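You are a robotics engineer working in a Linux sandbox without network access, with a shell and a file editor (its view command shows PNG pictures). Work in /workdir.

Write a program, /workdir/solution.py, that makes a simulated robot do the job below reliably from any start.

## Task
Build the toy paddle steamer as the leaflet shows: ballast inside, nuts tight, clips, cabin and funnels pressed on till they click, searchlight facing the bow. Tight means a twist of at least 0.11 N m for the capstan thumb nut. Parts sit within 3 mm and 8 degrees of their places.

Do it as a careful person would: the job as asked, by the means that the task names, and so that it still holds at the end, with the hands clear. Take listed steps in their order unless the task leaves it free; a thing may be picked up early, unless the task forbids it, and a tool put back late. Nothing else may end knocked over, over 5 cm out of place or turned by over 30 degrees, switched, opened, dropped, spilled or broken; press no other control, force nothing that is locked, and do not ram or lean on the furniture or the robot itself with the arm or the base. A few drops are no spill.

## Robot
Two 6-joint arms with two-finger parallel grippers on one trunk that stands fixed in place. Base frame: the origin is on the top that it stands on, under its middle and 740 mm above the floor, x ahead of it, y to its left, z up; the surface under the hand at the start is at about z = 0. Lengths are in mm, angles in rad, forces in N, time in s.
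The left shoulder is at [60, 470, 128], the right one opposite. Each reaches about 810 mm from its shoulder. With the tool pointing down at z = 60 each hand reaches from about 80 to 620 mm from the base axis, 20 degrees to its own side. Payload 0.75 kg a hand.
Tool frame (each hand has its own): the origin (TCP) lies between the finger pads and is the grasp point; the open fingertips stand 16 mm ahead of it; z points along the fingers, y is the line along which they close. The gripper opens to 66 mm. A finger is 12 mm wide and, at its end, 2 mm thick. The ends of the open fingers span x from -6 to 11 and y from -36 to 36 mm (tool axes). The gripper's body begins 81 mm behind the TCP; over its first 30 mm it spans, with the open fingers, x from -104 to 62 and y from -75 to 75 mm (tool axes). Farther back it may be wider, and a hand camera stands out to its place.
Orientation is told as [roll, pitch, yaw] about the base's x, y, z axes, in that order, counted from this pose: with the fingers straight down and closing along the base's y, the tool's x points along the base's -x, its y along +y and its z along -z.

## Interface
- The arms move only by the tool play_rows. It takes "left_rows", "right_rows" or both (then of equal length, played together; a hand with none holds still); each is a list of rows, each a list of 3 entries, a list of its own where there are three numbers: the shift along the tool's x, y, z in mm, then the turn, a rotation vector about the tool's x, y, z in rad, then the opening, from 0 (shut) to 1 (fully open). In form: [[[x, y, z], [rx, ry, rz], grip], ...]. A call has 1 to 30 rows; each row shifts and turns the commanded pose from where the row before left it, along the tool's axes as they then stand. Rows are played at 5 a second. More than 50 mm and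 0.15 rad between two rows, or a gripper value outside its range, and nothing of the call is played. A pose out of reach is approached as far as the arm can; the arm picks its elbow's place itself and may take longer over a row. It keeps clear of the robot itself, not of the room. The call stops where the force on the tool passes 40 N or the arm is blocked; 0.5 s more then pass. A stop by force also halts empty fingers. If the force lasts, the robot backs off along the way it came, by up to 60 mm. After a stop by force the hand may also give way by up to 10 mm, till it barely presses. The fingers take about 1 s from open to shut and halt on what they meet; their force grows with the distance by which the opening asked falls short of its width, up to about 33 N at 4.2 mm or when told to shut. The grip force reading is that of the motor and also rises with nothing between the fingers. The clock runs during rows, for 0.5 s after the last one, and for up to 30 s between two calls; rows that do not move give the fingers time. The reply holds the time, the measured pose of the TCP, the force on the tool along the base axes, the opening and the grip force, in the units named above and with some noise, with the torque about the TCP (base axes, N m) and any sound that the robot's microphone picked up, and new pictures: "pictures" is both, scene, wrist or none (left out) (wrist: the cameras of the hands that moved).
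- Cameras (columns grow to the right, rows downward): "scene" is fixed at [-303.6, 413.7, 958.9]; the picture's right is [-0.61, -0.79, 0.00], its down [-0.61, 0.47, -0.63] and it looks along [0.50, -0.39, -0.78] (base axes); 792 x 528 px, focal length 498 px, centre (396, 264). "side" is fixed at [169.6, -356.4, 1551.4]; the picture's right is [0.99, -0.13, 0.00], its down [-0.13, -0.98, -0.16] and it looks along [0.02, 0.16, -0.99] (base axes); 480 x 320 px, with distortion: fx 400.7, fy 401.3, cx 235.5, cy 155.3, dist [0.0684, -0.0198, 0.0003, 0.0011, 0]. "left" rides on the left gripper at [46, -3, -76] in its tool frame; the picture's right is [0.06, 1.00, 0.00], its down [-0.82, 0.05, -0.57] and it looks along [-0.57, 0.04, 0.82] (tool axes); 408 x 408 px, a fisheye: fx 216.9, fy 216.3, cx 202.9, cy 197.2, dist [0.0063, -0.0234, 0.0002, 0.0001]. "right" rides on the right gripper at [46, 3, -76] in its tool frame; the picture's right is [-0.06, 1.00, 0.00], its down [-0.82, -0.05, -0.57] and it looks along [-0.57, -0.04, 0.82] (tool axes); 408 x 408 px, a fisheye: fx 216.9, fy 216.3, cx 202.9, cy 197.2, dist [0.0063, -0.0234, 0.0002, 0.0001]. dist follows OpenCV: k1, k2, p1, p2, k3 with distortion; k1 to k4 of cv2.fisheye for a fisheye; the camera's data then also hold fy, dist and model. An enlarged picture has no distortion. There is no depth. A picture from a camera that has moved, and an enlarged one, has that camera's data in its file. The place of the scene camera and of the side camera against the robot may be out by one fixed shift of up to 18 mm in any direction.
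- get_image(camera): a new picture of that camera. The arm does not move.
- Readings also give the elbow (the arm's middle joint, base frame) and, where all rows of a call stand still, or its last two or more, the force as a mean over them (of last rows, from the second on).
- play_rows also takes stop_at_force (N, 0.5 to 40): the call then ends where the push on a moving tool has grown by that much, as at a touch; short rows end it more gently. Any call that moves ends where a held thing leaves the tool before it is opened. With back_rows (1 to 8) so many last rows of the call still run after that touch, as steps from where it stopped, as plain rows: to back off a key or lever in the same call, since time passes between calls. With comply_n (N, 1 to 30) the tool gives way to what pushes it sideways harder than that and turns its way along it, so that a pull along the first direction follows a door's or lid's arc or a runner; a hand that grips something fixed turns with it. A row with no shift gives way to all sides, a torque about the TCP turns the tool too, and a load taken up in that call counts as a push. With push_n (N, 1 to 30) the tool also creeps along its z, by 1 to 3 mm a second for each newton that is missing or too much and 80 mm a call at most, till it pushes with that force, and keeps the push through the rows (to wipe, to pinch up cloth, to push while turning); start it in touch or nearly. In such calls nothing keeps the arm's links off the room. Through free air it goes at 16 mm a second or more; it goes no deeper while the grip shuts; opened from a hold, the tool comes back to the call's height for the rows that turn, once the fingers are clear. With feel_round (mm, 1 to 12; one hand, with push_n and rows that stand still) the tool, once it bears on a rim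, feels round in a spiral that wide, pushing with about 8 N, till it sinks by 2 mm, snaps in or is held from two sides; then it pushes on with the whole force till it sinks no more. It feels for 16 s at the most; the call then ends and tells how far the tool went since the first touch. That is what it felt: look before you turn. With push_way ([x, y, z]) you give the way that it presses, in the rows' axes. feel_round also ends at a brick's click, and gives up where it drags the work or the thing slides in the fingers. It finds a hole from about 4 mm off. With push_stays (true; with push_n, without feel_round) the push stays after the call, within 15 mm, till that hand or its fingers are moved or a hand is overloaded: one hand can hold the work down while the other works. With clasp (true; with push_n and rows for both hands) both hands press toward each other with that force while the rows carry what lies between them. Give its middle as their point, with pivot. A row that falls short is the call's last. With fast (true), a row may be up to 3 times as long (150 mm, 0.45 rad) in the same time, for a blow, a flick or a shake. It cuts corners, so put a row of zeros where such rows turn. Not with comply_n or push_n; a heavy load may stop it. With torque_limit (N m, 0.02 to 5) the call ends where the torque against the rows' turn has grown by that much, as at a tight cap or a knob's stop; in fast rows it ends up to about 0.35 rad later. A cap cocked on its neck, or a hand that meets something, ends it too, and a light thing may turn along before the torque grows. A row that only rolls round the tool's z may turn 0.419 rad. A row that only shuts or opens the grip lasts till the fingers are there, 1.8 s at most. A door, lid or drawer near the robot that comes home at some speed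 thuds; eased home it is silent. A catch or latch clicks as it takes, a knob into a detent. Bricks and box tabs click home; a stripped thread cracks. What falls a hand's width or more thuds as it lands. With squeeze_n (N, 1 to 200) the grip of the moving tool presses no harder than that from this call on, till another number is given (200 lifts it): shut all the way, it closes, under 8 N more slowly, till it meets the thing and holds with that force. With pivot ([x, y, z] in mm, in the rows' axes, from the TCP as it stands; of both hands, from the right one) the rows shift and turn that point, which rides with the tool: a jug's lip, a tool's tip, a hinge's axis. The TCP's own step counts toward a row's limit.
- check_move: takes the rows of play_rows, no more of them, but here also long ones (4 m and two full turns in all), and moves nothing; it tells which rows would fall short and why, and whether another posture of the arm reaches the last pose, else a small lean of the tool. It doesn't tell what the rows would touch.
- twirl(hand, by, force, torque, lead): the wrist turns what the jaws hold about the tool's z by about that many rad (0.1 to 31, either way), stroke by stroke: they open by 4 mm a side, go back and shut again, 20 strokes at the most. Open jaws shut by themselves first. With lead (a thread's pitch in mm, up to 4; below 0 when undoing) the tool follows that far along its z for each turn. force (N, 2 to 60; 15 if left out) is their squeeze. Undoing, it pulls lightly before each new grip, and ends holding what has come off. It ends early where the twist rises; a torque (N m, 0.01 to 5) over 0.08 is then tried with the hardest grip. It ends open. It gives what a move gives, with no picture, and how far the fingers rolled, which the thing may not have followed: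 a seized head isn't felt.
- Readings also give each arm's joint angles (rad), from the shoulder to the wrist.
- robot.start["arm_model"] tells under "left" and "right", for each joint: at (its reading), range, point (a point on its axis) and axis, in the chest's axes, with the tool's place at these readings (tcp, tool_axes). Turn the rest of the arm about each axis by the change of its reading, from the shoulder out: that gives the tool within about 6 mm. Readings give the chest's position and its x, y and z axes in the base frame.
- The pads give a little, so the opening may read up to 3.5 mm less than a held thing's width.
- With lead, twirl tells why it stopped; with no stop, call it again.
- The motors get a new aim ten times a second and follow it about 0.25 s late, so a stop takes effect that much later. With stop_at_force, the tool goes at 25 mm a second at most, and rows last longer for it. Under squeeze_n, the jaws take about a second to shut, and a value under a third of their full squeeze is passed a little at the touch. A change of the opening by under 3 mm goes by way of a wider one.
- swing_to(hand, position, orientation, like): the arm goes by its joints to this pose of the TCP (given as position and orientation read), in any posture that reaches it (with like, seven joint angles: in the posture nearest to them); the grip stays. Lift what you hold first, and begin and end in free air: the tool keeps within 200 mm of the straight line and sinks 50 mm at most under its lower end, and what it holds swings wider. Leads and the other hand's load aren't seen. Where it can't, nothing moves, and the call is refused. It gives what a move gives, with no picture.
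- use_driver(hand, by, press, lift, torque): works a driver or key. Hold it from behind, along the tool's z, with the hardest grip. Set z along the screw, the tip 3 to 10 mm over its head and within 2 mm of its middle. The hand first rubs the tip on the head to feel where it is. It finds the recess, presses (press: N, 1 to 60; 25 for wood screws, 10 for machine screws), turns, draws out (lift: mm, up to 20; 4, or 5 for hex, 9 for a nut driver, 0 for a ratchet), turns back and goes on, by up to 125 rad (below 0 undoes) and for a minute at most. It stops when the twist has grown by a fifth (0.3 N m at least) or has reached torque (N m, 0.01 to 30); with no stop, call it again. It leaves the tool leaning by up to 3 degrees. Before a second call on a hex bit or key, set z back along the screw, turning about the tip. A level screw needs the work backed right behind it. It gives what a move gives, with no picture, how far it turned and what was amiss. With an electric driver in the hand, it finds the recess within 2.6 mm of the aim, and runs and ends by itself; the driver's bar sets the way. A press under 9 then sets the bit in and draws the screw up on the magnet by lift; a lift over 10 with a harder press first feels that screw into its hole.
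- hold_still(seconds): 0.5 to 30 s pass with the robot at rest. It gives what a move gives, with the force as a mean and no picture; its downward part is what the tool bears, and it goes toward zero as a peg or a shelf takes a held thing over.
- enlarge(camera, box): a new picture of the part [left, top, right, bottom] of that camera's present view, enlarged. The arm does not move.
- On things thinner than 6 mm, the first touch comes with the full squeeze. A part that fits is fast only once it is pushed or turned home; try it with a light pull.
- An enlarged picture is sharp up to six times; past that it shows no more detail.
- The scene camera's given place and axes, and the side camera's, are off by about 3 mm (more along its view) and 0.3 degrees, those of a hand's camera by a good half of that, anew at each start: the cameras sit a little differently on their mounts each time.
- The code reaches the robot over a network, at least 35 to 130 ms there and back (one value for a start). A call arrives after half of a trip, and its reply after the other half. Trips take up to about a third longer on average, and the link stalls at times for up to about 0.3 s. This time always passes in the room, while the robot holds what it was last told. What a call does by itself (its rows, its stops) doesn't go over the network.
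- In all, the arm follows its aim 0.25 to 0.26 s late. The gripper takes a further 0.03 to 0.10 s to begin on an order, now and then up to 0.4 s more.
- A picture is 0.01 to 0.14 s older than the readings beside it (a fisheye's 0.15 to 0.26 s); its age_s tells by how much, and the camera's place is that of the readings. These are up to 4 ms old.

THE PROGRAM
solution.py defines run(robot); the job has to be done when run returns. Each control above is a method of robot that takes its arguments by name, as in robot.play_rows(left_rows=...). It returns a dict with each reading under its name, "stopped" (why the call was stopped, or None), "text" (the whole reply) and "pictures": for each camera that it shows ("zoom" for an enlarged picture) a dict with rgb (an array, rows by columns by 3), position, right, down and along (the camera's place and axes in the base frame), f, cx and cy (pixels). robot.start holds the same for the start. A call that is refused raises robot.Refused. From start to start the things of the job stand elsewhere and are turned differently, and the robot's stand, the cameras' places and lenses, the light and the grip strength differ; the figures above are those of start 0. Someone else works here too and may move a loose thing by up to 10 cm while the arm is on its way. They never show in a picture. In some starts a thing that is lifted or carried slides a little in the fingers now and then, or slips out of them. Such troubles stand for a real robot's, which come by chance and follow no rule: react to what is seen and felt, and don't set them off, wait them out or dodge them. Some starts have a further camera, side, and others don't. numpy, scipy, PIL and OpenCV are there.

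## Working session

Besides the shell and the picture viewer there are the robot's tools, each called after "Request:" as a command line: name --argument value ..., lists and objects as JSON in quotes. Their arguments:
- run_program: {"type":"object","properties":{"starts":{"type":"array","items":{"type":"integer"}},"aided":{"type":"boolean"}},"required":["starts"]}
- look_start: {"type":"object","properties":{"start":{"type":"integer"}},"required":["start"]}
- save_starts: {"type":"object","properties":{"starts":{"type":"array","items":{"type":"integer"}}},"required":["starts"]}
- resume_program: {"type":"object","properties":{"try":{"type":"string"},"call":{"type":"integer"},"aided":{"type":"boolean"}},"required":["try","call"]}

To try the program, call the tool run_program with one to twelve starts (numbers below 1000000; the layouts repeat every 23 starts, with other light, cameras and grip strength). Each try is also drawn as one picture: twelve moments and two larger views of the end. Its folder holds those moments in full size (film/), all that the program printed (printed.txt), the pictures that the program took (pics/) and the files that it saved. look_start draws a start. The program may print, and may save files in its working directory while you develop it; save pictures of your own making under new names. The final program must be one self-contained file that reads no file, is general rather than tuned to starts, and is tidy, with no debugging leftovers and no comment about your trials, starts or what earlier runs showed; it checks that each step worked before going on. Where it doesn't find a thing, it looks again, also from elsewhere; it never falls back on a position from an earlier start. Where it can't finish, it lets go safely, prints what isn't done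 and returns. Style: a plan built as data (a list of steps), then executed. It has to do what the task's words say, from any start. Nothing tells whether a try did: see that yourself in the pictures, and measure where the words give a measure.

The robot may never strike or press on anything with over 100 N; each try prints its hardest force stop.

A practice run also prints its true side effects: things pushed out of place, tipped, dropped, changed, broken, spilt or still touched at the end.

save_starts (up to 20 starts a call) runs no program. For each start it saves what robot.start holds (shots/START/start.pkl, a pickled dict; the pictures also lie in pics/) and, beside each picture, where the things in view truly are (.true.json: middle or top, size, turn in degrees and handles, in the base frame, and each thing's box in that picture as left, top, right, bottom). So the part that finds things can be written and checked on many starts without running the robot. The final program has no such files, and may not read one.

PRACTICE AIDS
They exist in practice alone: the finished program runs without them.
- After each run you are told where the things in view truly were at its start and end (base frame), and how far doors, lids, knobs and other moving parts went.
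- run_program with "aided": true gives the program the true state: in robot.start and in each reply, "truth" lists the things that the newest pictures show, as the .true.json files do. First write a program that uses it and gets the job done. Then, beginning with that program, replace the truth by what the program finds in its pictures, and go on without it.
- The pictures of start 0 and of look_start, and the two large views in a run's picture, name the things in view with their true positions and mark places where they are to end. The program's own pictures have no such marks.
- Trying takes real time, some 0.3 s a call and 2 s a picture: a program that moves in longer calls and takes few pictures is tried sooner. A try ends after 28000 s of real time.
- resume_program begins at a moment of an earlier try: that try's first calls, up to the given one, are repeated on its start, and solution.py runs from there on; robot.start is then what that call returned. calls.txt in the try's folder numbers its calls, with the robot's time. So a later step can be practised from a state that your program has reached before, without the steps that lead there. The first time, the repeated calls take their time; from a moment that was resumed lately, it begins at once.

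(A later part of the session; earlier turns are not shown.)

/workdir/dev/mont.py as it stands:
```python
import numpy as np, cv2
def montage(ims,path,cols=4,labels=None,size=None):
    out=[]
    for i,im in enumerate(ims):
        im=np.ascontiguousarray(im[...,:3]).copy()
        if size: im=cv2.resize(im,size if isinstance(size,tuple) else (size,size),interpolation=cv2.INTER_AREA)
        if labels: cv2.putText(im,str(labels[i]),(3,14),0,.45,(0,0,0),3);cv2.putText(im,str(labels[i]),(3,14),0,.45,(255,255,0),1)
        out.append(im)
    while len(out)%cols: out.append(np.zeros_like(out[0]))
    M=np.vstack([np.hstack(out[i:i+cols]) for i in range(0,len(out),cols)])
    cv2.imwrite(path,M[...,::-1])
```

```bash
cd /workdir && cat src/c_vision.py && cat dev/lib.py && cat dev/pm.py && cat dev/kin.py && cat dev/params.json
```

```text
# ---------------------------------------------------------------- pictures and model fitting

class View:
    """A picture, its lens, and the camera's pose T."""

    def __init__(self, picture):
        self.rgb = np.asarray(picture["rgb"])[..., :3]
        axes = np.array([picture["right"], picture["down"], picture["along"]], float).T
        self.T = pose(picture["position"], Rotation.from_matrix(axes).as_matrix())
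        self.focal = np.array([picture["f"], picture.get("fy", picture["f"])])
        self.centre = np.array([picture["cx"], picture["cy"]]) - 0.5
        self.model = picture.get("model")
        self.dist = picture.get("dist")
        self.size = np.array(self.rgb.shape[1::-1])
        self._tones = None

    def lens(self, X):
        """Pixels of points given in the camera's frame."""
        if self.model == "fisheye":
            r = np.hypot(X[..., 0], X[..., 1]) + 1e-9
            angle = np.minimum(np.arctan2(r, X[..., 2]), 1.5)
            bent = angle * (1 + sum(k * angle ** (2 * i + 2) for i, k in enumerate(self.dist)))
            flat = X[..., :2] * (bent / r)[..., None]
        else:
            flat = X[..., :2] / np.maximum(X[..., 2:], 1e-3)
            if self.model:
                r2 = np.minimum(np.sum(flat ** 2, axis=-1, keepdims=True), 1.0)
                flat = flat * (1 + self.dist[0] * r2 + self.dist[1] * r2 ** 2)
        return flat * self.focal + self.centre

    def project(self, points):
        return self.lens(apply(inv(self.T), points))

    def rays(self, pixels):
        pixels = np.asarray(pixels, float)
        flat = (pixels - self.centre) / self.focal
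        for _ in range(6):
            if self.model == "fisheye":
                angle = norm(flat)[..., None]
                X = np.concatenate([unit(flat) * np.sin(angle), np.cos(angle)], axis=-1)
            else:
                X = np.concatenate([flat, np.ones_like(flat[..., :1])], axis=-1)
            flat = flat + (pixels - self.lens(X)) / self.focal
        return unit(X) @ self.T[:3, :3].T

    def on_level(self, pixels, z):
        rays = self.rays(pixels)
        return self.T[:3, 3] + rays * ((z - self.T[2, 3]) / np.minimum(rays[..., 2:], -1e-3))

    def shows(self, pixels, margin=3):
        inside = np.all((pixels >= margin) & (pixels <= self.size - 1 - margin), axis=-1)
        return inside & (norm((pixels - self.centre) / self.focal) < 1.0) if self.model == "fisheye" else inside

    def scale(self, point):
        """Pixels per mm at a point."""
        X = apply(inv(self.T), point)
        return self.focal[0] / max(norm(X) if self.model == "fisheye" else X[2], 1.0)

    @property
    def tones(self):
        """Log brightness and two colour contrasts; colour weighs more, since shadows have none."""
        if self._tones is None:
            logs = np.log(cv2.GaussianBlur(self.rgb.astype(np.float32), (0, 0), 0.7) + 25)
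            self._tones = logs @ np.array([[0.33, 1.2, -0.6], [0.34, -1.2, -0.6], [0.33, 0, 1.2]], np.float32)
        return self._tones


def sample(image, pixels):
    pixels = pixels.astype(np.float32)
    flat = pixels.reshape(len(pixels), -1, 2)
    values = cv2.remap(image, flat[..., 0], flat[..., 1], cv2.INTER_LINEAR, borderMode=cv2.BORDER_REPLICATE)
    return values.reshape(pixels.shape[:-1] + image.shape[2:])


class Outline:
    """Points on the edges of posed bodies that a view can see, with their pixels and normals."""

    def __init__(self, view, bodies, screens=(), count=350):
        eye = view.T[:3, 3]
        start, run, piece, dent, rounding = [], [], [], [], []
        for mesh, T in bodies:
            sight = apply(inv(T), eye) - mesh.start
            left, right = np.sum(sight * mesh.left, axis=1) > 0, np.sum(sight * mesh.right, axis=1) > 0
            drawn = np.flatnonzero((left != right) | (mesh.sharp & left))
            start.append(apply(T, mesh.start[drawn]))
            run.append(mesh.run[drawn] @ T[:3, :3].T)
            piece.append(drawn)
            core = mesh.core[drawn]
            flank = unit(np.cross(sight[drawn], mesh.run[drawn]))
            flank *= -np.sign(np.sum(flank * core, axis=1))[:, None]
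            dent.append((core + np.where((left != right)[drawn, None], flank, -unit(core))) @ T[:3, :3].T)
            rounding.append(np.full((len(drawn), 1), mesh.rounding))
        start, run, piece, dent, rounding = (np.concatenate(v) for v in (start, run, piece, dent, rounding))
        a, b = view.project(start), view.project(start + run)
        length = norm(b - a) * (view.shows(a, -20) & view.shows(b, -20))
        total = np.r_[0, np.cumsum(length)]
        self.spacing = max(total[-1] / count, 2.0)
        marks = np.arange(self.spacing / 2, total[-1], self.spacing)
        i = np.searchsorted(total, marks) - 1
        part = (marks - total[i]) / length[i]
        points = start[i] + run[i] * part[:, None]
        rounded = points + dent[i] * rounding[i]
        pixels = view.project(rounded)
        seen = view.shows(pixels)
        for mesh, T in list(screens) + list(bodies):
            back = inv(T)
            seen[seen] = ~mesh.hides(apply(back, eye), apply(back, points[seen]))
        self.points, self.pixels = rounded[seen], pixels[seen]
        self.piece, self.part, self.dent = piece[i][seen], part[seen], dent[i][seen]
        self.along = unit(b - a)[i][seen]
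        self.normals = self.along[:, ::-1] * [1, -1]

    def contrasts(self, view, reach):
        """Offsets along each normal, and strengths, of the picture's strongest edges there."""
        steps = np.arange(-reach - 2, reach + 3)
        line = self.pixels[:, None] + self.normals[:, None] * steps[None, :, None]
        tones = sum(sample(view.tones, line + self.along[:, None] * k) for k in (-1.5, 0, 1.5)) / 3
        slope = norm(tones[:, 2:] - tones[:, :-2])
        before, here, after = slope[:, :-2], slope[:, 1:-1], slope[:, 2:]
        peak = here * ((here >= before) & (here > after))
        offset = steps[2:-2] + 0.5 * (before - after) / np.minimum(before - 2 * here + after, -1e-6)
        best = np.argsort(-peak, axis=1)[:, :4]
        return np.take_along_axis(offset, best, 1), np.take_along_axis(peak, best, 1)


def edge_weight(strength):
    return strength ** 2 / (strength ** 2 + 0.07 ** 2)


def pull(offsets, strengths, moved, blur):
    """Softly match each outline point to its edges: where it is drawn to, and how firmly."""
    like = edge_weight(strengths) * np.sqrt(strengths / (strengths.max(axis=1, keepdims=True) + 1e-9))
    like = like * np.exp(-0.5 * np.minimum(((offsets - moved[:, None]) / blur) ** 2, 60))
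    total = like.sum(axis=1)
    return np.sum(like * offsets, axis=1) / (total + 1e-12), total / (total + 0.25)


def motion_rows(view, outline, origin):
    """How far each outline point moves along its normal per step of its body about the origin."""
    grad = np.stack([np.sum((view.project(outline.points + 0.01 * e) - outline.pixels) * outline.normals, axis=1)
                     for e in np.eye(3)], axis=1) / 0.01
    return np.c_[grad, np.cross(outline.points - origin, grad)]


def firmness(xy, z, tilt, yaw):
    """Information matrix for these standard deviations (mm and degrees)."""
    return np.diag(1 / np.array([xy, xy, z, tilt * DEG, tilt * DEG, yaw * DEG]) ** 2)


class Fit:
    """A body's pose T from the edges in some views, with its support (0 to 1) and information."""

    def __init__(self, views, bodies, T, belief, prior=None, screens=(), reach=(3.0, 1.5, 0.8), count=350):
        prior = T if prior is None else prior
        self.support, self.seen, self.information = 0.0, 0, np.zeros((6, 6))
        for width in reach:
            parts = []
            for view in views:
                outline = Outline(view, [(mesh, T @ local) for mesh, local in bodies], screens, count)
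                if len(outline.points) >= 8:
                    scale = view.scale(outline.points[np.argmin(norm(outline.points - view.T[:3, 3]))])
                    pixels = int(np.clip(np.ceil(width * scale), 3, 30))
                    parts.append((motion_rows(view, outline, T[:3, 3]), *outline.contrasts(view, pixels), pixels,
                                  np.hypot(0.35, 0.15 * scale), min(outline.spacing / 12, 1.0)))
            if not parts:
                break
            step, away = np.zeros(6), gap(T, prior)
            for share in (0.5, 0.4, 0.3, 0.25, 0.2, 0.2):
                H, g, matches = np.zeros((6, 6)), np.zeros(6), []
                for J, offsets, strengths, pixels, noise, worth in parts:
                    aim, weight = pull(offsets, strengths, J @ step, max(share * pixels, 2 * noise))
                    matches.append(weight)
                    weight = weight * worth / noise ** 2
                    H += J.T @ (J * weight[:, None])
                    g += J.T @ (weight * aim)
                step = np.linalg.solve(H + belief, g + belief @ away)
            T = nudged(T, step)
            matches = np.concatenate(matches)
            self.support, self.seen, self.information = float(matches.mean() / 0.8), len(matches), H
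        self.T = T


def alone(mesh):
    return [(mesh, np.eye(4))]


def edge_maps(view, shrink):
    """Edge strength in eight directions, on the picture shrunk by a factor."""
    tones = cv2.resize(view.tones, None, fx=1 / shrink, fy=1 / shrink, interpolation=cv2.INTER_AREA)
    gx, gy = (cv2.Sobel(tones, cv2.CV_32F, *order) / 4 for order in ((1, 0), (0, 1)))
    whole = np.sum(gx ** 2 + gy ** 2, axis=2) + 1e-9
    maps = []
    for a in np.arange(8) * PI / 8:
        facing = np.sum((gx * np.float32(np.cos(a)) + gy * np.float32(np.sin(a))) ** 2, axis=2)
        maps.append(cv2.GaussianBlur(edge_weight(np.sqrt(facing)) * (facing / whole) ** 3, (0, 0), 0.7))
    return maps


def slide(view, bodies, poses, radius, screens=(), grain=0.8, keep=1):
    """Slide each pose level by up to radius (mm); return the best (score, pose) by the picture's edges."""
    scale = view.scale(poses[0][:3, 3])
    shrink = max(grain * scale, 1.0)
    r = int(min(radius * scale / shrink, 90)) + 1
    maps = [np.pad(m, r) for m in edge_maps(view, shrink)]
    found = []
    for T in poses:
        outline = Outline(view, [(mesh, T @ local) for mesh, local in bodies], screens, 200)
        if len(outline.points) < 8:
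            continue
        cells = np.round((outline.pixels + 0.5) / shrink - 0.5).astype(int)
        bins = np.round(np.arctan2(outline.normals[:, 1], outline.normals[:, 0]) * 8 / PI).astype(int) % 8
        score = sum(maps[k][v:v + 2 * r + 1, u:u + 2 * r + 1] for (u, v), k in zip(cells, bins)) / len(cells)
        v, u = np.unravel_index(np.argmax(score), score.shape)
        middle = outline.points.mean(axis=0)
        shift = view.on_level(view.project(middle) + (np.array([u, v]) - r) * shrink, middle[2]) - middle
        found.append((float(score[v, u]), pose(T[:3, 3] + shift, T[:3, :3])))
    return sorted(found, key=lambda f: -f[0])[:keep]
import sys,pickle,json,glob,os
sys.path.insert(0,'/workdir/dev')
for _f in sorted(glob.glob('/workdir/src/*.py')): exec(compile(open(_f).read(),_f,'exec'))
from mont import montage
np.set_printoptions(precision=2,suppress=True,linewidth=170)
def loadpic(path):
    d=json.load(open(path.replace('.png','.json')));d['rgb']=cv2.imread(path)[...,::-1].copy();return View(d)
def draw(view,bodies,screens=(),k=1,im=None,col=(0,255,0),count=900):
    if im is None: im=cv2.resize(np.ascontiguousarray(view.rgb),None,fx=k,fy=k,interpolation=cv2.INTER_CUBIC)
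    o=Outline(view,bodies,screens,count)
    for u,v in (o.pixels+.5)*k-.5:
        u=int(round(u));v=int(round(v))
        if 0<=v<im.shape[0] and 0<=u<im.shape[1]: im[v,u]=col
    return im
def ortho(view,T,x0,x1,y0,y1,z,res=.25,grid=10):
    X,Y=np.meshgrid(np.arange(x0,x1,res),np.arange(y1,y0,-res))
    uv=view.project(apply(T,np.stack([X,Y,np.full_like(X,z)],-1))).astype(np.float32)
    im=cv2.remap(np.ascontiguousarray(view.rgb),uv[...,0],uv[...,1],cv2.INTER_CUBIC)
    if grid:
        for x in range(int(np.ceil(x0/grid))*grid,int(x1),grid):
            for y in range(int(np.ceil((y0+1)/grid))*grid,int(y1),grid):
                cv2.circle(im,(int((x-x0)/res),int((y1-y)/res)),1 if (x%50 or y%50) else 3,(255,255,255),-1)
    return im
# parametric models (dev); P = default parameters
from types import SimpleNamespace as NS
def boat_outline(stern,shoulder,bow,half,n=10,e=1.):
    a=np.linspace(-PI/2,PI/2,2*n+1)
    return np.r_[np.c_[shoulder+(bow-shoulder)*np.abs(np.cos(a))**e,half*np.sin(a)],[[stern,half],[stern,-half]]]
def rounded(length,width,r,x=0.):
    a=np.array([0,30,60,90])*DEG
    return np.concatenate([c+r*np.c_[np.cos(a+k*PI/2),np.sin(a+k*PI/2)] for k,c in enumerate(rectangle(length-2*r,width-2*r,x))])
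def peg(col,r,z0,z1,ch,x=0,y=0,n=24,place=None): return lathe(col,[(r,z0),(r,z1),(0,z1)],x,y,n=n,place=place)
def hull(p):
    top=boat_outline(p.stern,p.sh,p.bow,p.half,e=p.e);bot=boat_outline(p.stern,p.sh0,p.bow0,p.half0,e=p.e)
    k=np.r_[[0]*2,1,2,3,3,3,3,3,3,3,4,4,4,4,4,4,4,5,6,7,8,9,10,11,12,13,14,15]
    k=np.r_[12,13,14,[15]*8,[0]*7,1,2,3,4,5,6,7,8,9,10,11]
    j=np.r_[np.arange(21),[21]*4,[22]*4]
    top=top[j];bot=bot[j];well=rounded(p.wl,p.ww,4,p.wx)[k]
    L=[loft('blue',(bot,p.z0),(top,p.top-p.band),(top,p.top),(well,p.top),(well,p.floor),(well*0,p.floor))]
    for s in (-1,1):
        L.append(block('blue',p.stern-p.tail,p.aw,p.a0,p.az,(p.stern+p.tail)/2,s*p.ay))
        for t in (-1,1): L.append(block('blue',p.ft,p.fw,p.az,p.fz,p.fx+t*p.fd,s*p.ay))
        L.append(block('blue',p.rl,p.rt,p.floor,p.rz,p.rx,s*p.ry))
        L.append(block('blue',p.rt,p.rw,p.floor,p.rz,p.rx+s*p.rd,0))
    for x in (p.s1,p.s2): L.append(peg('steel',p.sr,p.top,p.sz,1,x,n=12))
    return Mesh(*L)
def deck(p):
    o=boat_outline(p.stern,p.sh,p.bow,p.half,e=p.e)
    L=[loft('tan',(o,p.t),(o*0,p.t)),block('tan',p.cl,p.cw,p.t,p.cz,p.cx)]
    for s in (-1,1): L.append(peg('tan',p.pr,p.t,p.pz,p.pc,p.px,s*p.py))
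    for x in (p.h1,p.h2): L.append(lathe('black',[(p.hr,p.t+.01),(0,p.t+.01)],x))
    L.append(lathe('tan',[(p.mr,p.t),(p.mr,p.mz),(p.mi,p.mz),(p.mi,p.t)],p.mx))
    return Mesh(*L)
def cabin(p):
    L=[block('white',p.l,p.w,0,p.h),block('white',p.bl,p.bl,p.h,p.bz,p.bx)]
    for s in (-1,1):
        L.append(peg('white',p.pr,p.h,p.pz,p.pc,p.px,s*p.py))
        for k in range(6):
            L.append(loft('glass',(rectangle(p.gl,p.gh,p.gx+(k-2.5)*p.gd,0),0),(rectangle(0,0,p.gx+(k-2.5)*p.gd,0),0),place=pose((0,s*(p.w/2+.02),p.gz),rot([-s*PI/2,0,0]))))
    return Mesh(*L)
def house(p):
    L=[loft('white',(rectangle(p.l,p.l),0),(rectangle(p.l,p.l),p.h),(rectangle(p.i,p.i),p.h),(rectangle(p.i,p.i),0))]
    return Mesh(*L)
def roof(p): return Mesh(block('red',p.pl,p.pl,0,p.z0),block('red',p.l,p.l,p.z0,p.z1),peg('red',p.r,p.z1,p.z2,p.c))
def crown(p):
    star=np.where(np.arange(32)%4==2,1,np.where(np.arange(32)%4==0,p.k2,p.k1))[:,None]
    return Mesh(loft('yellow',(circle(p.r,32),0),(circle(p.r,32),p.z1),(circle(p.R,32)*star,p.h),(circle(p.Ri,32)*star,p.h),(circle(p.ri,32),p.z2),(circle(p.ri,32),0)))
def basket(p): return Mesh(lathe('green',[(p.r,p.z0),(p.r,p.h),(p.i,p.h),(p.i,p.f),(p.hole,p.f),(p.hole,p.z1)],n=32))
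def mast(p): return Mesh(lathe('brown',[(p.r1,p.z0),(p.r1,p.z1),(p.r2,p.z1),(p.r2,p.z2),(p.r3,p.z2),(p.r3,p.z3),(0,p.z3)]),lathe('grey',[(p.sr,0),(p.sr,p.sz),(p.si,p.sz),(p.si,0)]))
def funnel(p): return Mesh(lathe(['black','red','black','black','black','black'],[(p.r,0),(p.r,p.b0),(p.r,p.b1),(p.r,p.z1),(p.r2,p.z1),(p.r2,p.z2),(0,p.z2)]))
def ring(p):
    a=np.arange(13)*PI/6-PI/2
    return Mesh(lathe('orange',np.c_[p.R+p.r*np.cos(a),p.r+p.r*np.sin(a)],n=32))
def pennant(p):
    flag=np.array([[-p.r+.2,p.f0],[-p.r+.2,p.f1],[-p.l,p.f2]])
    return Mesh(lathe('red',[(p.r,0),(p.r,p.h),(p.i,p.h),(p.i,0)]),prism('red',flag,-p.t,p.t,place=pose((0,0,0),rot([PI/2,0,0]))))
def clip(p): return Mesh(block('yellow',p.l,p.w,p.z,p.h),*[block('yellow',p.t,p.w,0,p.z,s*(p.l-p.t)/2) for s in (-1,1)])
def ballast(p): return Mesh(block('steel',p.l,p.w,0,p.h))
def light(p):
    lamp=lathe(['yellow']*6+['white'],[(0,p.x0),(p.r0,p.x0),(p.r1,p.x1),(p.r1,p.x2),(p.r2,p.x2),(p.r2,p.x3),(p.r3,p.x3),(0,p.x3)],place=pose((0,0,p.z),rot([0,PI/2,0])))
    return Mesh(lathe('yellow',[(p.r,0),(p.r,p.h),(p.rb,p.h),(p.rb,p.h2),(0,p.h2)]),lamp)
def nut(p): return Mesh(lathe('black',[(p.r0,0),(p.r0,p.z0),(p.r1,p.z1),(p.r1,p.z2),(p.r,p.z3),(p.r,p.z4),(p.r5,p.z5),(p.r5*.5,p.z6),(0,p.z7)]))
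def wheel(p):
    Y=pose((0,0,29),rot([-PI/2,0,0]));L=[]
    for s in (-1,1):
        a,b=sorted([s*p.y0,s*p.y1])
        L.append(lathe('red',[(p.Ri,a),(p.R,a),(p.R,b),(p.Ri,b),(p.Ri,a)],place=Y,n=32))
    L.append(lathe('red',[(0,-p.yh),(p.rh,-p.yh),(p.rh,p.yh),(0,p.yh)],place=Y))
    L.append(lathe('steel',[(0,-p.ya),(p.ra,-p.ya),(p.ra,p.ya),(0,p.ya)],place=Y))
    m=Mesh(*L);d=Mesh(lathe('red',[(0,-p.y1+.7),(p.R-2,-p.y1+.7),(p.R-2,p.y1-.7),(0,p.y1-.7)],place=Y))
    m.triangles=np.r_[m.triangles,d.triangles];m.normals=np.r_[m.normals,d.normals]
    return m
P=dict(
 hull=dict(z0=4,a0=5.5,band=8,stern=-95,sh=85,bow=170,half=55,e=1,sh0=80,bow0=158,half0=50,top=40,wl=134,ww=74,wx=15.5,floor=8,tail=-170,aw=14,az=30,ay=47,ft=5,fw=14,fz=41,fx=-136,fd=7.5,rl=58,rt=2.5,rz=11,rx=15.5,ry=17,rw=23,rd=41.5,s1=-68,s2=98.5,sr=3,sz=57),
 deck=dict(stern=-127,sh=45,bow=127,half=52,e=1,t=3,cl=101,cw=46,cz=13,cx=-27.5,pr=6,pz=14,pc=1,px=-109,py=36,h1=-107,h2=59.3,hr=3.6,mr=10,mi=6.5,mz=22,mx=107.5),
 cabin=dict(l=108,w=53,h=32,bl=30,bz=38,bx=-28,pr=6,pz=44,pc=1,px=38,py=15,gl=11,gh=11,gx=0,gd=16,gz=19),
 house=dict(l=36,h=28,i=31),
 roof=dict(pl=30,z0=6,l=44,z1=10,r=6.5,z2=21,c=1),
 crown=dict(r=10,z1=7,R=12.5,Ri=10.5,h=13,ri=6.8,z2=7,k1=.935,k2=.905),
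 basket=dict(z0=1.7,z1=1.7,r=13,h=14,i=11,f=3,hole=4.7),
 mast=dict(z0=0,r1=6,z1=48,r2=4,z2=82,r3=2.7,z3=104,c=.7,sr=9.5,sz=14,si=7),
 funnel=dict(r=10,b0=48,b1=58,z1=70,c=.7,r2=6,z2=80,c2=1),
 ring=dict(R=10.2,r=3.8),
 pennant=dict(r=6,h=18,i=3.2,f0=3,f1=17,l=30,f2=10,t=.6),
 clip=dict(l=28,w=16,z=13,h=16,t=3.5),
 ballast=dict(l=80,w=30,h=16),
 light=dict(x0=-10,r0=5.5,r1=8.5,x1=-4,x2=7.5,r2=9.3,x3=10,r3=8,z=21.7,r=10,h=10,rb=9.5,h2=13),
 nut=dict(r0=11,z0=4,r1=8,z1=6,z2=14,r=12,z3=17,z4=23,r5=10,z5=25,z6=26.5,z7=27),
 wheel=dict(y0=22,y1=25,Ri=23,R=29,yh=39,rh=7,ya=54,ra=4),
)
if os.path.exists('/workdir/dev/params.json'):
    for k,v in json.load(open('/workdir/dev/params.json')).items(): P[k].update(v)
for _n in P: P[_n].setdefault('rho',.6)
def model(n,**k):
    p=NS(**{**P[n],**k});m=globals()[n](p);m.rounding=p.rho;return m
def save(n):
    f='/workdir/dev/params.json';d=json.load(open(f)) if os.path.exists(f) else {};d[n]={k:round(float(v),3) for k,v in P[n].items()};json.dump(d,open(f,'w'))
def span(x0,x1,y0,y1): return rectangle(x1-x0,y1-y0,(x0+x1)/2,(y0+y1)/2)
def finger(s):
    lv=[(span(0,0,s*9,s*9),-80),*[(span(x0,x1,*sorted([s*y0,s*y1])),z) for x0,x1,y0,y1,z in [(-32,26,3,34,-80),(-29,30,3,26,-50),(-24,28,3,25,-40),(-22,21.5,2,23,-37),(-2,10.3,-1,2.5,17)]],(span(4,4,0,0),17)]
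    return Mesh(loft('dark',*lv))
FING=[finger(1),finger(-1)]
def tool(r,s): return pose(r[s+'_position'],Rotation.from_euler('xyz',r[s+'_orientation']).as_matrix()@DOWNWARD)
def finger_screens(Ttool,w): return [(FING[0],Ttool@at(y=w/2)),(FING[1],Ttool@at(y=-w/2))]
def grp(n,V,L,I,T,**k):
    i=I[0]
    while L[i][2] is None: i-=1
    r,s=L[i][2],L[i][1]
    return start(n,[V[i] for i in I],T,screens=finger_screens(tool(r,s),r[s+'_gripper_width']),**k)
def bundle(n,groups,fixed=(),iters=(2.5,2,1.5,1.5,1,1,.7,.7,.6),sig=2.,verbose=True,count=700):
    """groups: dicts with views, T, belief, (prior), (screens)"""
    names=[k for k in P[n] if k not in fixed];p0=np.array([P[n][k] for k in names],float)
    for g in groups: g.setdefault('prior',g['T'].copy())
    K=len(names);N=K+6*len(groups)
    for width in iters:
        m=model(n);ms=[model(n,**{k:P[n][k]+1e-3}) for k in names];parts=[]
        for gi,g in enumerate(groups):
            for v in g['views']:
                o=Outline(v,[(m,g['T'])],g.get('screens',()),count)
                if len(o.points)<8: continue
                Jp=motion_rows(v,o,g['T'][:3,3]);src=m.source[o.piece];t=(m.begin[o.piece]+m.share[o.piece]*o.part)[:,None]
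                pt=lambda q:q.ends[0][src]*(1-t)+q.ends[1][src]*t
                J=np.zeros((len(src),N));J[:,K+6*gi:K+6*gi+6]=Jp
                for k,q in enumerate(ms): J[:,k]=np.sum(((pt(q)-pt(m))/1e-3)@g['T'][:3,:3].T*Jp[:,:3],1) if names[k]!='rho' else np.sum(o.dent*Jp[:,:3],1)
                sc=v.scale(o.points[np.argmin(norm(o.points-v.T[:3,3]))]);px=int(np.clip(np.ceil(width*sc),3,30))
                parts.append((J,*o.contrasts(v,px),px,np.hypot(.35,.15*sc),min(o.spacing/12,1),gi))
        B=np.zeros((N,N));B[:K,:K]=np.eye(K)/sig**2;away=np.zeros(N);away[:K]=p0-[P[n][k] for k in names]
        for gi,g in enumerate(groups): s=slice(K+6*gi,K+6*gi+6);B[s,s]=g['belief'];away[s]=gap(g['T'],g['prior'])
        step=np.zeros(N)
        for share in (.5,.4,.3,.25,.2):
            H=B.copy();gr=B@away
            for J,off,st,px,noise,worth,gi in parts:
                aim,w=pull(off,st,J@step,max(share*px,2*noise));groups[gi]['support']=w.mean()/.8;w=w*worth/noise**2
                H+=J.T@(J*w[:,None]);gr+=J.T@(w*aim)
            step=np.linalg.solve(H,gr)
        for k,d in zip(names,step): P[n][k]+=d
        for gi,g in enumerate(groups): g['T']=nudged(g['T'],step[K+6*gi:K+6*gi+6])
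    sd=np.sqrt(np.diag(np.linalg.inv(H)))
    if verbose: print(n,' '.join(f'{k}={P[n][k]:.2f}({s:.2f})' for k,s in zip(names,sd)),'| support',[round(float(g.get('support',0)),2) for g in groups])
def loadlog(run):
    L=pickle.load(open(f'/workdir/runs/{run}/log.pkl','rb'));return [View(l[3]) for l in L],L
def start(n,views,T,radius=25,yaws=(0,),belief=None,screens=()):
    m=model(n);b=firmness(20,6,4,8) if belief is None else belief
    s,T1=slide(views[0],alone(m),[T@at(yaw=y*DEG) for y in yaws],radius,screens,grain=1.2)[0]
    f=Fit(views,alone(m),T1,b,reach=(5,4,3,2,1.5),screens=screens)
    return dict(views=views,T=f.T,belief=b,prior=T1,screens=screens)
def show(n,groups,path='pics/a.png',cols=4,size=400,crop=True):
    m=model(n) if isinstance(n,str) else None;ims=[]
    for g in groups:
        mm=m or model(g['n'])
        for v in g['views']:
            o=Outline(v,[(mm,g['T'])]).pixels
            if len(o)<8: continue
            c=(o.min(0)+o.max(0))/2;h=(o.max(0)-o.min(0)).max()/2+12;k=size/2/h
            im=cv2.warpAffine(np.ascontiguousarray(v.rgb),np.array([[k,0,size/2-k*c[0]],[0,k,size/2-k*c[1]]]),(size,size),flags=cv2.INTER_CUBIC)
            for u,w in np.round((Outline(v,[(mm,g['T'])],g.get('screens',()),900).pixels-c)*k+size/2).astype(int):
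                if 0<=u<size and 0<=w<size: im[w,u]=(0,255,0) if 'basket' not in (n,g.get('n')) else (255,0,255)
            ims.append(im)
    montage(ims,path,cols)
class Chain:
    def __init__(self, model, chest):
        used = [i for i, axis in enumerate(model["axis"]) if norm(np.array(axis)) > 0.5]
        self.used = used
        self.axes = unit(np.array(model["axis"])[used] @ chest[:3, :3].T)
        self.points = apply(chest, np.array(model["point"])[used])
        self.rest = np.array(model["at"])[used]
        self.limits = np.array(model["range"])[used]
        self.tool = chest @ pose(model["tcp"], Rotation.from_matrix(np.array(model["tool_axes"]).T).as_matrix())
    def forward(self, q):
        T, axes, points = np.eye(4), [], []
        for axis, point, R in zip(self.axes, self.points, rot(self.axes * (q - self.rest)[:, None])):
            axes.append(T[:3, :3] @ axis)
            points.append(apply(T, point))
            T = T @ pose(point - R @ point, R)
        T = T @ self.tool
        return T, np.c_[np.cross(axes, T[:3, 3] - np.array(points)), axes].T
    def solve(self, T, q):
        for _ in range(30):
            now, J = self.forward(q)
            miss = gap(now, T)
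            if norm(miss[:3]) + 100*norm(miss[3:]) < 0.01: break
            step = np.linalg.solve(J, miss)
            q = q + step / max(1, np.abs(step).max() / 0.4)
        return q
def chain_of(s,side): return Chain(s['arm_model'][side],pose(s['chest position'],np.array(s['chest axes']).T))
def tool(r,s): return pose(r[s+'_position'],Rotation.from_euler('xyz',r[s+'_orientation']).as_matrix()@DOWNWARD)
{"hull": {"z0": 7.207, "a0": 5.548, "band": 8.0, "stern": -95.219, "sh": 80.622, "bow": 170.0, "half": 55.134, "e": 1.02, "sh0": 78.531, "bow0": 162.498, "half0": 53.522, "top": 40.0, "wl": 133.997, "ww": 74.143, "wx": 15.09, "floor": 7.529, "tail": -170.0, "aw": 15.545, "az": 31.311, "ay": 47.062, "ft": 5.363, "fw": 13.549, "fz": 42.65, "fx": -135.506, "fd": 7.415, "rl": 59.917, "rt": 2.5, "rz": 8.803, "rx": 14.852, "ry": 17.293, "rw": 23.098, "rd": 42.006, "s1": -68.279, "s2": 98.373, "sr": 2.881, "sz": 57.332, "rho": 0.081}, "basket": {"z0": 1.802, "z1": 4.552, "r": 13.0, "h": 14.0, "i": 11.267, "f": 3.617, "hole": 4.38, "rho": -0.254}, "house": {"l": 36.0, "h": 28.0, "i": 29.047, "rho": 1.574}, "roof": {"pl": 30.0, "z0": 5.868, "l": 44.0, "z1": 11.212, "r": 7.102, "z2": 21.0, "c": -0.034, "rho": 2.988}, "pennant": {"r": 6.0, "h": 17.456, "i": 2.962, "f0": 2.363, "f1": 16.529, "l": 28.909, "f2": 9.705, "t": 0.6, "rho": -0.269}, "ring": {"R": 10.057, "r": 3.779, "rho": 0.6}, "light": {"x0": -10.271, "r0": 3.886, "r1": 8.351, "x1": -5.158, "x2": 8.097, "r2": 9.447, "x3": 10.428, "r3": 8.471, "z": 20.842, "r": 10.249, "h": 10.558, "rb": 10.307, "h2": 13.472, "rho": -0.222}, "crown": {"r": 10.363, "z1": 13.632, "R": 12.791, "Ri": 10.448, "h": 13.0, "ri": 6.881, "z2": 10.226, "k1": 0.918, "k2": 0.88, "rho": -0.539}, "deck": {"stern": -127.0, "sh": 44.784, "bow": 126.928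, "half": 52.325, "e": 1.056, "t": 4.0, "cl": 98.917, "cw": 45.655, "cz": 15.198, "cx": -28.824, "pr": 5.413, "pz": 15.813, "pc": 0.014, "px": -109.081, "py": 35.048, "h1": -106.92, "h2": 57.813, "hr": 3.366, "mr": 9.992, "mi": 6.658, "mz": 20.696, "mx": 107.04, "rho": -1.381}, "cabin": {"l": 107.739, "w": 54.79, "h": 32.605, "bl": 29.546, "bz": 40.85, "bx": -27.916, "pr": 5.402, "pz": 45.145, "pc": -0.088, "px": 35.938, "py": 16.927, "gl": 11.195, "gh": 13.553, "gx": -0.195, "gd": 16.856, "gz": 19.732, "rho": 1.367}, "mast": {"z0": 0.0, "r1": 5.879, "z1": 49.989, "r2": 3.872, "z2": 81.859, "r3": 2.498, "z3": 104.0, "c": -0.007, "sr": 10.042, "sz": 13.217, "si": 7.092, "rho": -0.277}, "funnel": {"r": 8.606, "b0": 45.249, "b1": 56.019, "z1": 65.452, "c": -0.093, "r2": 5.598, "z2": 73.779, "c2": -0.048, "rho": -0.777}, "clip": {"l": 28.0, "w": 16.167, "z": 12.415, "h": 16.0, "t": 3.167, "rho": 0.628}, "ballast": {"l": 80.0, "w": 30.552, "h": 16.0, "rho": 2.115}, "wheel": {"y0": 21.0, "y1": 23.21, "Ri": 21.079, "R": 29.163, "yh": 36.098, "rh": 6.955, "ya": 55.103, "ra": 4.0, "rho": -2.147}}
```

```bash
cd /workdir && ls runs/002_start0 runs/002_start0/pics pics start0/pics runs/006_start0 && cat solution.py | tail -90 && cat dev/mont.py && cat start0/pics/000_scene.json; cat shots/0/pics/000_scene.true.json | head -c 1500
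```

```text
pics:
a.png
b.png
m1.png

runs/002_start0:
calls.txt
film
film.png
pics
printed.txt
solution.py

runs/002_start0/pics:
000_left.json
000_left.png
000_right.json
000_right.png
000_scene.json
000_scene.png
000_side.json
000_side.png
001_zoom.json
001_zoom.png
002_zoom.json
002_zoom.png
003_zoom.json
003_zoom.png
004_zoom.json
004_zoom.png
005_zoom.json
005_zoom.png
006_zoom.json
006_zoom.png
007_zoom.json
007_zoom.png
008_zoom.json
008_zoom.png

runs/006_start0:
calls.txt
film
film.png
log.pkl
pics
printed.txt
solution.py
start.pkl

start0/pics:
000_left.json
000_left.png
000_right.json
000_right.png
000_scene.json
000_scene.png
000_side.json
000_side.png
class Chain:
    def __init__(self, model, chest):
        used = [i for i, axis in enumerate(model["axis"]) if norm(np.array(axis)) > 0.5]
        self.used = used
        self.axes = unit(np.array(model["axis"])[used] @ chest[:3, :3].T)
        self.points = apply(chest, np.array(model["point"])[used])
        self.rest = np.array(model["at"])[used]
        self.limits = np.array(model["range"])[used]
        self.tool = chest @ pose(model["tcp"], Rotation.from_matrix(np.array(model["tool_axes"]).T).as_matrix())
    def forward(self, q):
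        T, axes, points = np.eye(4), [], []
        for axis, point, R in zip(self.axes, self.points, rot(self.axes * (q - self.rest)[:, None])):
            axes.append(T[:3, :3] @ axis)
            points.append(apply(T, point))
            T = T @ pose(point - R @ point, R)
        T = T @ self.tool
        return T, np.c_[np.cross(axes, T[:3, 3] - np.array(points)), axes].T
    def solve(self, T, q):
        for _ in range(30):
            now, J = self.forward(q)
            miss = gap(now, T)
            if norm(miss[:3]) + 100*norm(miss[3:]) < 0.01: break
            step = np.linalg.solve(J, miss)
            q = q + step / max(1, np.abs(step).max() / 0.4)
        return q
def chain_of(s,side): return Chain(s['arm_model'][side],pose(s['chest position'],np.array(s['chest axes']).T))
def tool(r,s): return pose(r[s+'_position'],Rotation.from_euler('xyz',r[s+'_orientation']).as_matrix()@DOWNWARD)
import numpy as np, pickle, time, os
from scipy.spatial.transform import Rotation as Rot
R0=np.diag([-1.,1,-1])
def rot_rpy(o): return Rot.from_euler('xyz',o).as_matrix()@R0
def rpy(R): return Rot.from_matrix(R@R0.T).as_euler('xyz')
class H:
    def __init__(s,robot,side):
        s.r=robot;s.side=side;s.last=robot.start
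        s.p=np.array(robot.start[side+'_position'],float);s.R=rot_rpy(robot.start[side+'_orientation']);s.g=1.
    def pos(s): return np.array(s.last[s.side+'_position'])
    def rot(s): return rot_rpy(s.last[s.side+'_orientation'])
    def rows(s,p,R,g,step=40,n=1):
        rv=Rot.from_matrix(s.R.T@R).as_rotvec();d=p-s.p
        n=max(n,int(np.ceil(np.linalg.norm(d)/step)),int(np.ceil(np.linalg.norm(rv)/.14)))
        out=[]
        for i in range(n):
            out.append([(s.R.T@d/n).tolist(),(rv/n).tolist(),g]); s.R=s.R@Rot.from_rotvec(rv/n).as_matrix()
        s.p=np.array(p,float);s.g=g
        return out
    def play(s,rows,**k):
        for i in range(0,len(rows),30):
            s.last=s.r.play_rows(**{s.side+'_rows':rows[i:i+30]},**k)
        return s.last
    def go(s,p,o=None,g=None,step=40,n=1,**k):
        R=s.R if o is None else (rot_rpy(o) if np.ndim(o)==1 else o)
        return s.play(s.rows(np.array(p,float),R,s.g if g is None else g,step,n),**k)
    def show(s,tag=''):
        l=s.last;d=s.side
        print(tag,'t',l['time_s'],'cmd',s.p.round(1),'err',(s.pos()-s.p).round(1),'rot',np.degrees(Rot.from_matrix(s.rot()@s.R.T).as_rotvec()).round(1),'F',l[d+'_force'],'w',l[d+'_gripper_width'],l['stopped'] or '')
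def project(c,P):
    P=np.atleast_2d(P)-np.array(c['position']);X=P@np.array([c['right'],c['down'],c['along']]).T
    if c.get('model')=='fisheye':
        r=np.hypot(X[:,0],X[:,1])+1e-9;th=np.arctan2(r,X[:,2]);k=c['dist']
        td=th*(1+k[0]*th**2+k[1]*th**4+k[2]*th**6+k[3]*th**8)
        return np.c_[c['cx']+c['f']*td*X[:,0]/r,c['cy']+c['fy']*td*X[:,1]/r]
    return np.c_[c['cx']+c['f']*X[:,0]/X[:,2],c['cy']+c.get('fy',c['f'])*X[:,1]/X[:,2]]
def run(robot):
    log=[];rng=np.random.default_rng(1);t0=time.time()
    hull=[t for t in robot.start['truth'] if 'hull' in t['name']][0]
    B=at(hull['centre'][0],hull['centre'][1],0,hull['yaw']*DEG)
    hs={s:H(robot,s) for s in ('left','right')}
    def rec(h,tag,pic=None): log.append((tag,h.side,{k:v for k,v in h.last.items() if k not in('pictures','truth')},pic,pose(h.p,h.R)))
    for s,h in hs.items():
        sg=1 if s=='left' else -1
        h.go([h.p[0],h.p[1],max(h.p[2],250)]);h.go([300,400*sg,250])
    for s,h in hs.items():
        sg=1 if s=='left' else -1;ch=chain_of(robot.start,s)
        for i in range(13):
            p=apply(B,[rng.uniform(-120,120),rng.uniform(-30,30),rng.uniform(95,150)])
            p[0]=min(p[0],360)
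            o=[0,0,-sg*.8+[0,.8,1.5,.4,-.7,-1.4][i%6]]
            if i>=9:o[0],o[1]=rng.uniform(-.3,.3,2)
            h.go(p,o,step=48);h.go(p);rec(h,'pic',robot.get_image(camera=s)['pictures'][s])
            if i%4==0:
                q=ch.solve(pose(h.p,h.R),np.array(h.last[s+'_joint angles'])[ch.used])
                for d in (1,-1):
                    T=ch.forward(q+d*np.array([.02,.035,.035,.06,.06,.06])*[1,1,-1,1,1,1])[0]
                    h.go(T[:3,3],T[:3,:3],n=2);rec(h,'band')
                    h.go(h.p);rec(h,'pic',robot.get_image(camera=s)['pictures'][s])
        u,v=project(robot.start['pictures']['scene'],h.p+[0,0,80])[0]
        rec(h,'hand',robot.enlarge(camera='scene',box=[int(u-90),int(v-70),int(u+90),int(v+70)])['pictures']['zoom'])
        h.go([h.p[0],h.p[1],250]);h.go([300,400*sg,250],[0,0,0])
    pickle.dump(log,open('log.pkl','wb'));pickle.dump({k:v for k,v in robot.start.items()},open('start.pkl','wb'));print('real',time.time()-t0)
import numpy as np, cv2
def montage(ims,path,cols=4,labels=None,size=None):
    out=[]
    for i,im in enumerate(ims):
        im=np.ascontiguousarray(im[...,:3]).copy()
        if size: im=cv2.resize(im,size if isinstance(size,tuple) else (size,size),interpolation=cv2.INTER_AREA)
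        if labels: cv2.putText(im,str(labels[i]),(3,14),0,.45,(0,0,0),3);cv2.putText(im,str(labels[i]),(3,14),0,.45,(255,255,0),1)
        out.append(im)
    while len(out)%cols: out.append(np.zeros_like(out[0]))
    M=np.vstack([np.hstack(out[i:i+cols]) for i in range(0,len(out),cols)])
    cv2.imwrite(path,M[...,::-1])
{"position": [-303.6, 413.7, 958.9], "right": [-0.6101, -0.7923, 0.0], "down": [-0.6146, 0.4732, -0.6312], "along": [0.5001, -0.3851, -0.7757], "f": 498.1, "cx": 396.0, "cy": 264.0, "age_s": 0.058}{"time_s": 0.0, "things": [{"name": "toy boat hull", "centre": [275.0, -75.0, 29.0], "size": [340.0, 110.0, 58.0], "yaw": -90.0, "tilt": 0, "foot_top_z": [0.0, 58.0], "box": [337, 221, 466, 317]}, {"name": "ballast weight", "centre": [410.0, 42.0, 8.0], "size": [80.0, 30.0, 16.0], "yaw": 124.0, "tilt": 0, "foot_top_z": [0.0, 16.0], "box": [325, 240, 349, 269]}, {"name": "paddle wheel", "centre": [270.0, 329.0, 33.0], "size": [58.0, 108.0, 58.0], "yaw": 33.0, "tilt": 0, "foot_top_z": [4.0, 62.0], "box": [238, 330, 275, 376]}, {"name": "boat deck", "centre": [390.0, 263.0, 15.0], "size": [254.0, 104.0, 22.0], "yaw": -90.0, "tilt": 0, "foot_top_z": [4.0, 26.0], "box": [199, 273, 311, 352]}, {"name": "life ring", "centre": [200.0, -317.0, 15.0], "size": [28.0, 28.0, 8.0], "yaw": -90.0, "tilt": 0, "foot_top_z": [11.0, 19.0], "box": [497, 232, 508, 241]}, {"name": "life ring", "centre": [200.0, -381.0, 15.0], "size": [28.0, 28.0, 8.0], "yaw": -90.0, "tilt": 0, "foot_top_z": [11.0, 19.0], "box": [514, 221, 525, 230]}, {"name": "wheelhouse", "centre": [400.0, -594.0, 14.0], "size": [36.0, 36.0, 28.0], "yaw": -145.0, "tilt": 0, "foot_top_z": [0.0, 28.0], "box": [513, 145, 528, 162]}, {"name": "wheelhouse roof", "centre": [249.0, -512.0, 15.0], "size": [44.0, 44.0, 21.0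], "yaw": 83.0, "tilt": 0, "foot_top_z": [4.0, 25.0], "box": [529, 186, 551, 202]}, {"name": "searchlight", "centre": [131.0, -44.0, 16.0], "size": [21.0, 21.0, 31.0], "yaw": 170.0, "tilt": 0, "foot_top_z": [0.0, 31.0], 
```

View /workdir/start0/pics/000_scene.png

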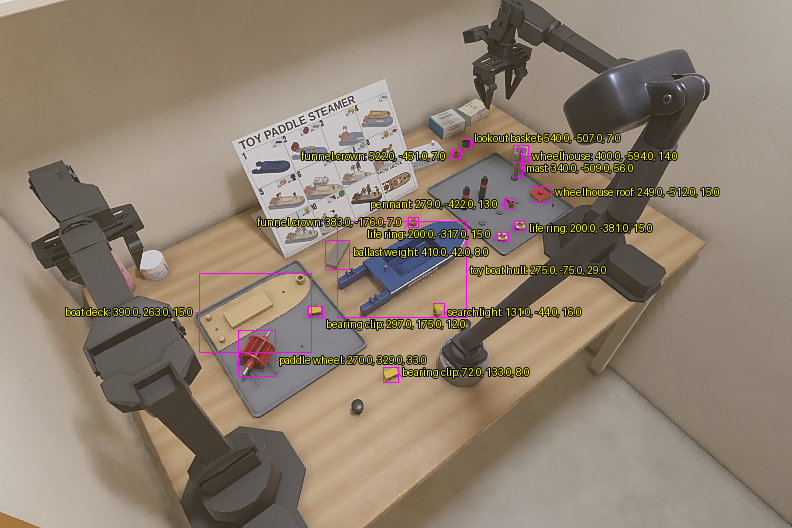

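```bash
cd /workdir && cat > /tmp/v1.py <<'E'
exec(open('dev/lib.py').read());exec(open('dev/pm.py').read())
for r in ('004_start0','005_start0','005_start23'):
    L=pickle.load(open(f'runs/{r}/log.pkl','rb'))
    print(r,[(i,l[0],l[1][0]) for i,l in enumerate(L)])
E
python3 /tmp/v1.py; cat runs/002_start0/solution.py; cat runs/006_start0/calls.txt | head -20
```

```text
004_start0 [(0, 'cabin_w', 'r'), (1, 'cabin', 'r'), (2, 'crown_w', 'r'), (3, 'crown', 'r'), (4, 'basket_w', 'r'), (5, 'basket', 'r'), (6, 'wheelhouse_w', 'r'), (7, 'wheelhouse', 'r'), (8, 'mast_w', 'r'), (9, 'mast', 'r'), (10, 'roof_w', 'r'), (11, 'roof', 'r'), (12, 'pennant_w', 'r'), (13, 'pennant', 'r'), (14, 'ring_w', 'r'), (15, 'ring', 'r'), (16, 'funnel_w', 'r'), (17, 'funnel', 'r'), (18, 'search_w', 'r'), (19, 'search', 'r'), (20, 'hullA_w', 'r'), (21, 'hullA', 'r'), (22, 'hullB_w', 'r'), (23, 'hullB', 'r'), (24, 'stud_w', 'r'), (25, 'stud', 'r'), (26, 'well_w', 'r'), (27, 'well', 'r'), (28, 'bear_w', 'r'), (29, 'bear', 'r'), (30, 'bear', 'r'), (31, 'bear', 'r'), (32, 'deckA_w', 'l'), (33, 'deckA', 'l'), (34, 'deckB_w', 'l'), (35, 'deckB', 'l'), (36, 'deckC_w', 'l'), (37, 'deckC', 'l'), (38, 'wheel_w', 'l'), (39, 'wheel', 'l'), (40, 'wheel2_w', 'l'), (41, 'wheel2', 'l'), (42, 'clip_w', 'l'), (43, 'clip', 'l'), (44, 'clip2_w', 'l'), (45, 'clip2', 'l'), (46, 'nut_w', 'l'), (47, 'nut', 'l'), (48, 'ballast_w', 'l'), (49, 'ballast', 'l')]
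005_start0 [(0, 'cabin_w', 'r'), (1, 'cabin', 'r'), (2, 'cabin_w', 'r'), (3, 'cabin', 'r'), (4, 'cabin', 'r'), (5, 'crown_w', 'r'), (6, 'crown', 'r'), (7, 'basket_w', 'r'), (8, 'basket', 'r'), (9, 'wheelhouse_w', 'r'), (10, 'wheelhouse', 'r'), (11, 'mast_w', 'r'), (12, 'mast', 'r'), (13, 'mast', 'r'), (14, 'mast', 'r'), (15, 'roof_w', 'r'), (16, 'roof', 'r'), (17, 'pennant_w', 'r'), (18, 'pennant', 'r'), (19, 'ring_w', 'r'), (20, 'ring', 'r'), (21, 'funnel_w', 'r'), (22, 'funnel', 'r'), (23, 'search_w', 'r'), (24, 'search', 'r'), (25, 'hull_w', 'r'), (26, 'hull', 'r'), (27, 'hull', 'r'), (28, 'leaf_w', 'r'), (29, 'leaf', 'r'), (30, 'leaf', 'r'), (31, 'nut_w', 'l'), (32, 'nut', 'l'), (33, 'clip_w', 'l'), (34, 'clip', 'l'), (35, 'fork_w', 'l'), (36, 'fork', 'l'), (37, 'stern_w', 'l'), (38, 'stern', 'l'), (39, 'deck_w', 'l'), (40, 'deck', 'l'), (41, 'deck2_w', 'l'), (42, 'deck2', 'l'), (43, 'wheel_w', 'l'), (44, 'wheel', 'l'), (45, 'wheel2_w', 'l'), (46, 'wheel2', 'l'), (47, 'g0.6_w', 'l'), (48, 'g0.35_w', 'l'), (49, 'g0.15_w', 'l'), (50, 'g0_w', 'l')]
005_start23 [(0, 'cabin_w', 'r'), (1, 'cabin', 'r'), (2, 'cabin_w', 'r'), (3, 'cabin', 'r'), (4, 'cabin', 'r'), (5, 'crown_w', 'r'), (6, 'crown', 'r'), (7, 'basket_w', 'r'), (8, 'basket', 'r'), (9, 'wheelhouse_w', 'r'), (10, 'wheelhouse', 'r'), (11, 'mast_w', 'r'), (12, 'mast', 'r'), (13, 'mast', 'r'), (14, 'mast', 'r'), (15, 'roof_w', 'r'), (16, 'roof', 'r'), (17, 'pennant_w', 'r'), (18, 'pennant', 'r'), (19, 'ring_w', 'r'), (20, 'ring', 'r'), (21, 'funnel_w', 'r'), (22, 'funnel', 'r'), (23, 'search_w', 'r'), (24, 'search', 'r'), (25, 'hull_w', 'r'), (26, 'hull', 'r'), (27, 'hull', 'r'), (28, 'leaf_w', 'r'), (29, 'leaf', 'r'), (30, 'leaf', 'r'), (31, 'nut_w', 'l'), (32, 'nut', 'l'), (33, 'clip_w', 'l'), (34, 'clip', 'l'), (35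, 'fork_w', 'l'), (36, 'fork', 'l'), (37, 'stern_w', 'l'), (38, 'stern', 'l'), (39, 'deck_w', 'l'), (40, 'deck', 'l'), (41, 'deck2_w', 'l'), (42, 'deck2', 'l'), (43, 'wheel_w', 'l'), (44, 'wheel', 'l'), (45, 'wheel2_w', 'l'), (46, 'wheel2', 'l'), (47, 'g0.6_w', 'l'), (48, 'g0.35_w', 'l'), (49, 'g0.15_w', 'l'), (50, 'g0_w', 'l')]
import numpy as np
from PIL import Image
def run(robot):
    print(robot.start.keys())
    print(robot.start.get('truth'))
    print(robot.start['arm_model'])
    print(robot.start['text'])
    for i,b in enumerate([[225,70,425,265],[230,110,330,210],[300,75,400,175],[250,170,350,270],[320,130,420,230],[325,205,475,325],[190,250,370,420],[420,130,580,260]]):
        r=robot.enlarge(camera='scene',box=b)
        p=r['pictures']['zoom']
        print(p['rgb'].shape,{k:v for k,v in p.items() if k!='rgb'}, r['time_s'] if 'time_s' in r else r.keys())
1 0.8 s play_rows
2 2.2 s play_rows
3 3.1 s play_rows
4 4.1 s play_rows
5 7.2 s play_rows
6 8.1 s play_rows
7 8.2 s get_image
8 9.2 s play_rows
9 10.1 s play_rows
10 10.2 s get_image
11 11.2 s play_rows
12 12.1 s play_rows
13 12.2 s get_image
14 13.2 s play_rows
15 14.1 s play_rows
16 14.2 s get_image
17 16.0 s play_rows
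18 16.9 s play_rows
19 17.0 s get_image
20 19.2 s play_rows
```

```bash
cd /workdir && cat > /tmp/v1.py <<'E'
exec(open('dev/lib.py').read());exec(open('dev/pm.py').read())
L=pickle.load(open(f'runs/005_start0/log.pkl','rb'))
I=[29,30,32,34,36,38,44,46,16,24,47,50]
montage([L[i][3]['rgb'] for i in I],'pics/a.png',4,[f'{i} {L[i][0]}' for i in I])
ims=[]
for k in (0,1,4,7,9,13):
    L=pickle.load(open(f'runs/006_start{k}/log.pkl','rb'))
    ims+=[l[3]['rgb'] for l in L if l[0]=='hand'][:1]
montage(ims,'pics/b.png',3,size=(528,352))
E
python3 /tmp/v1.py
```

```text
(no output)
```

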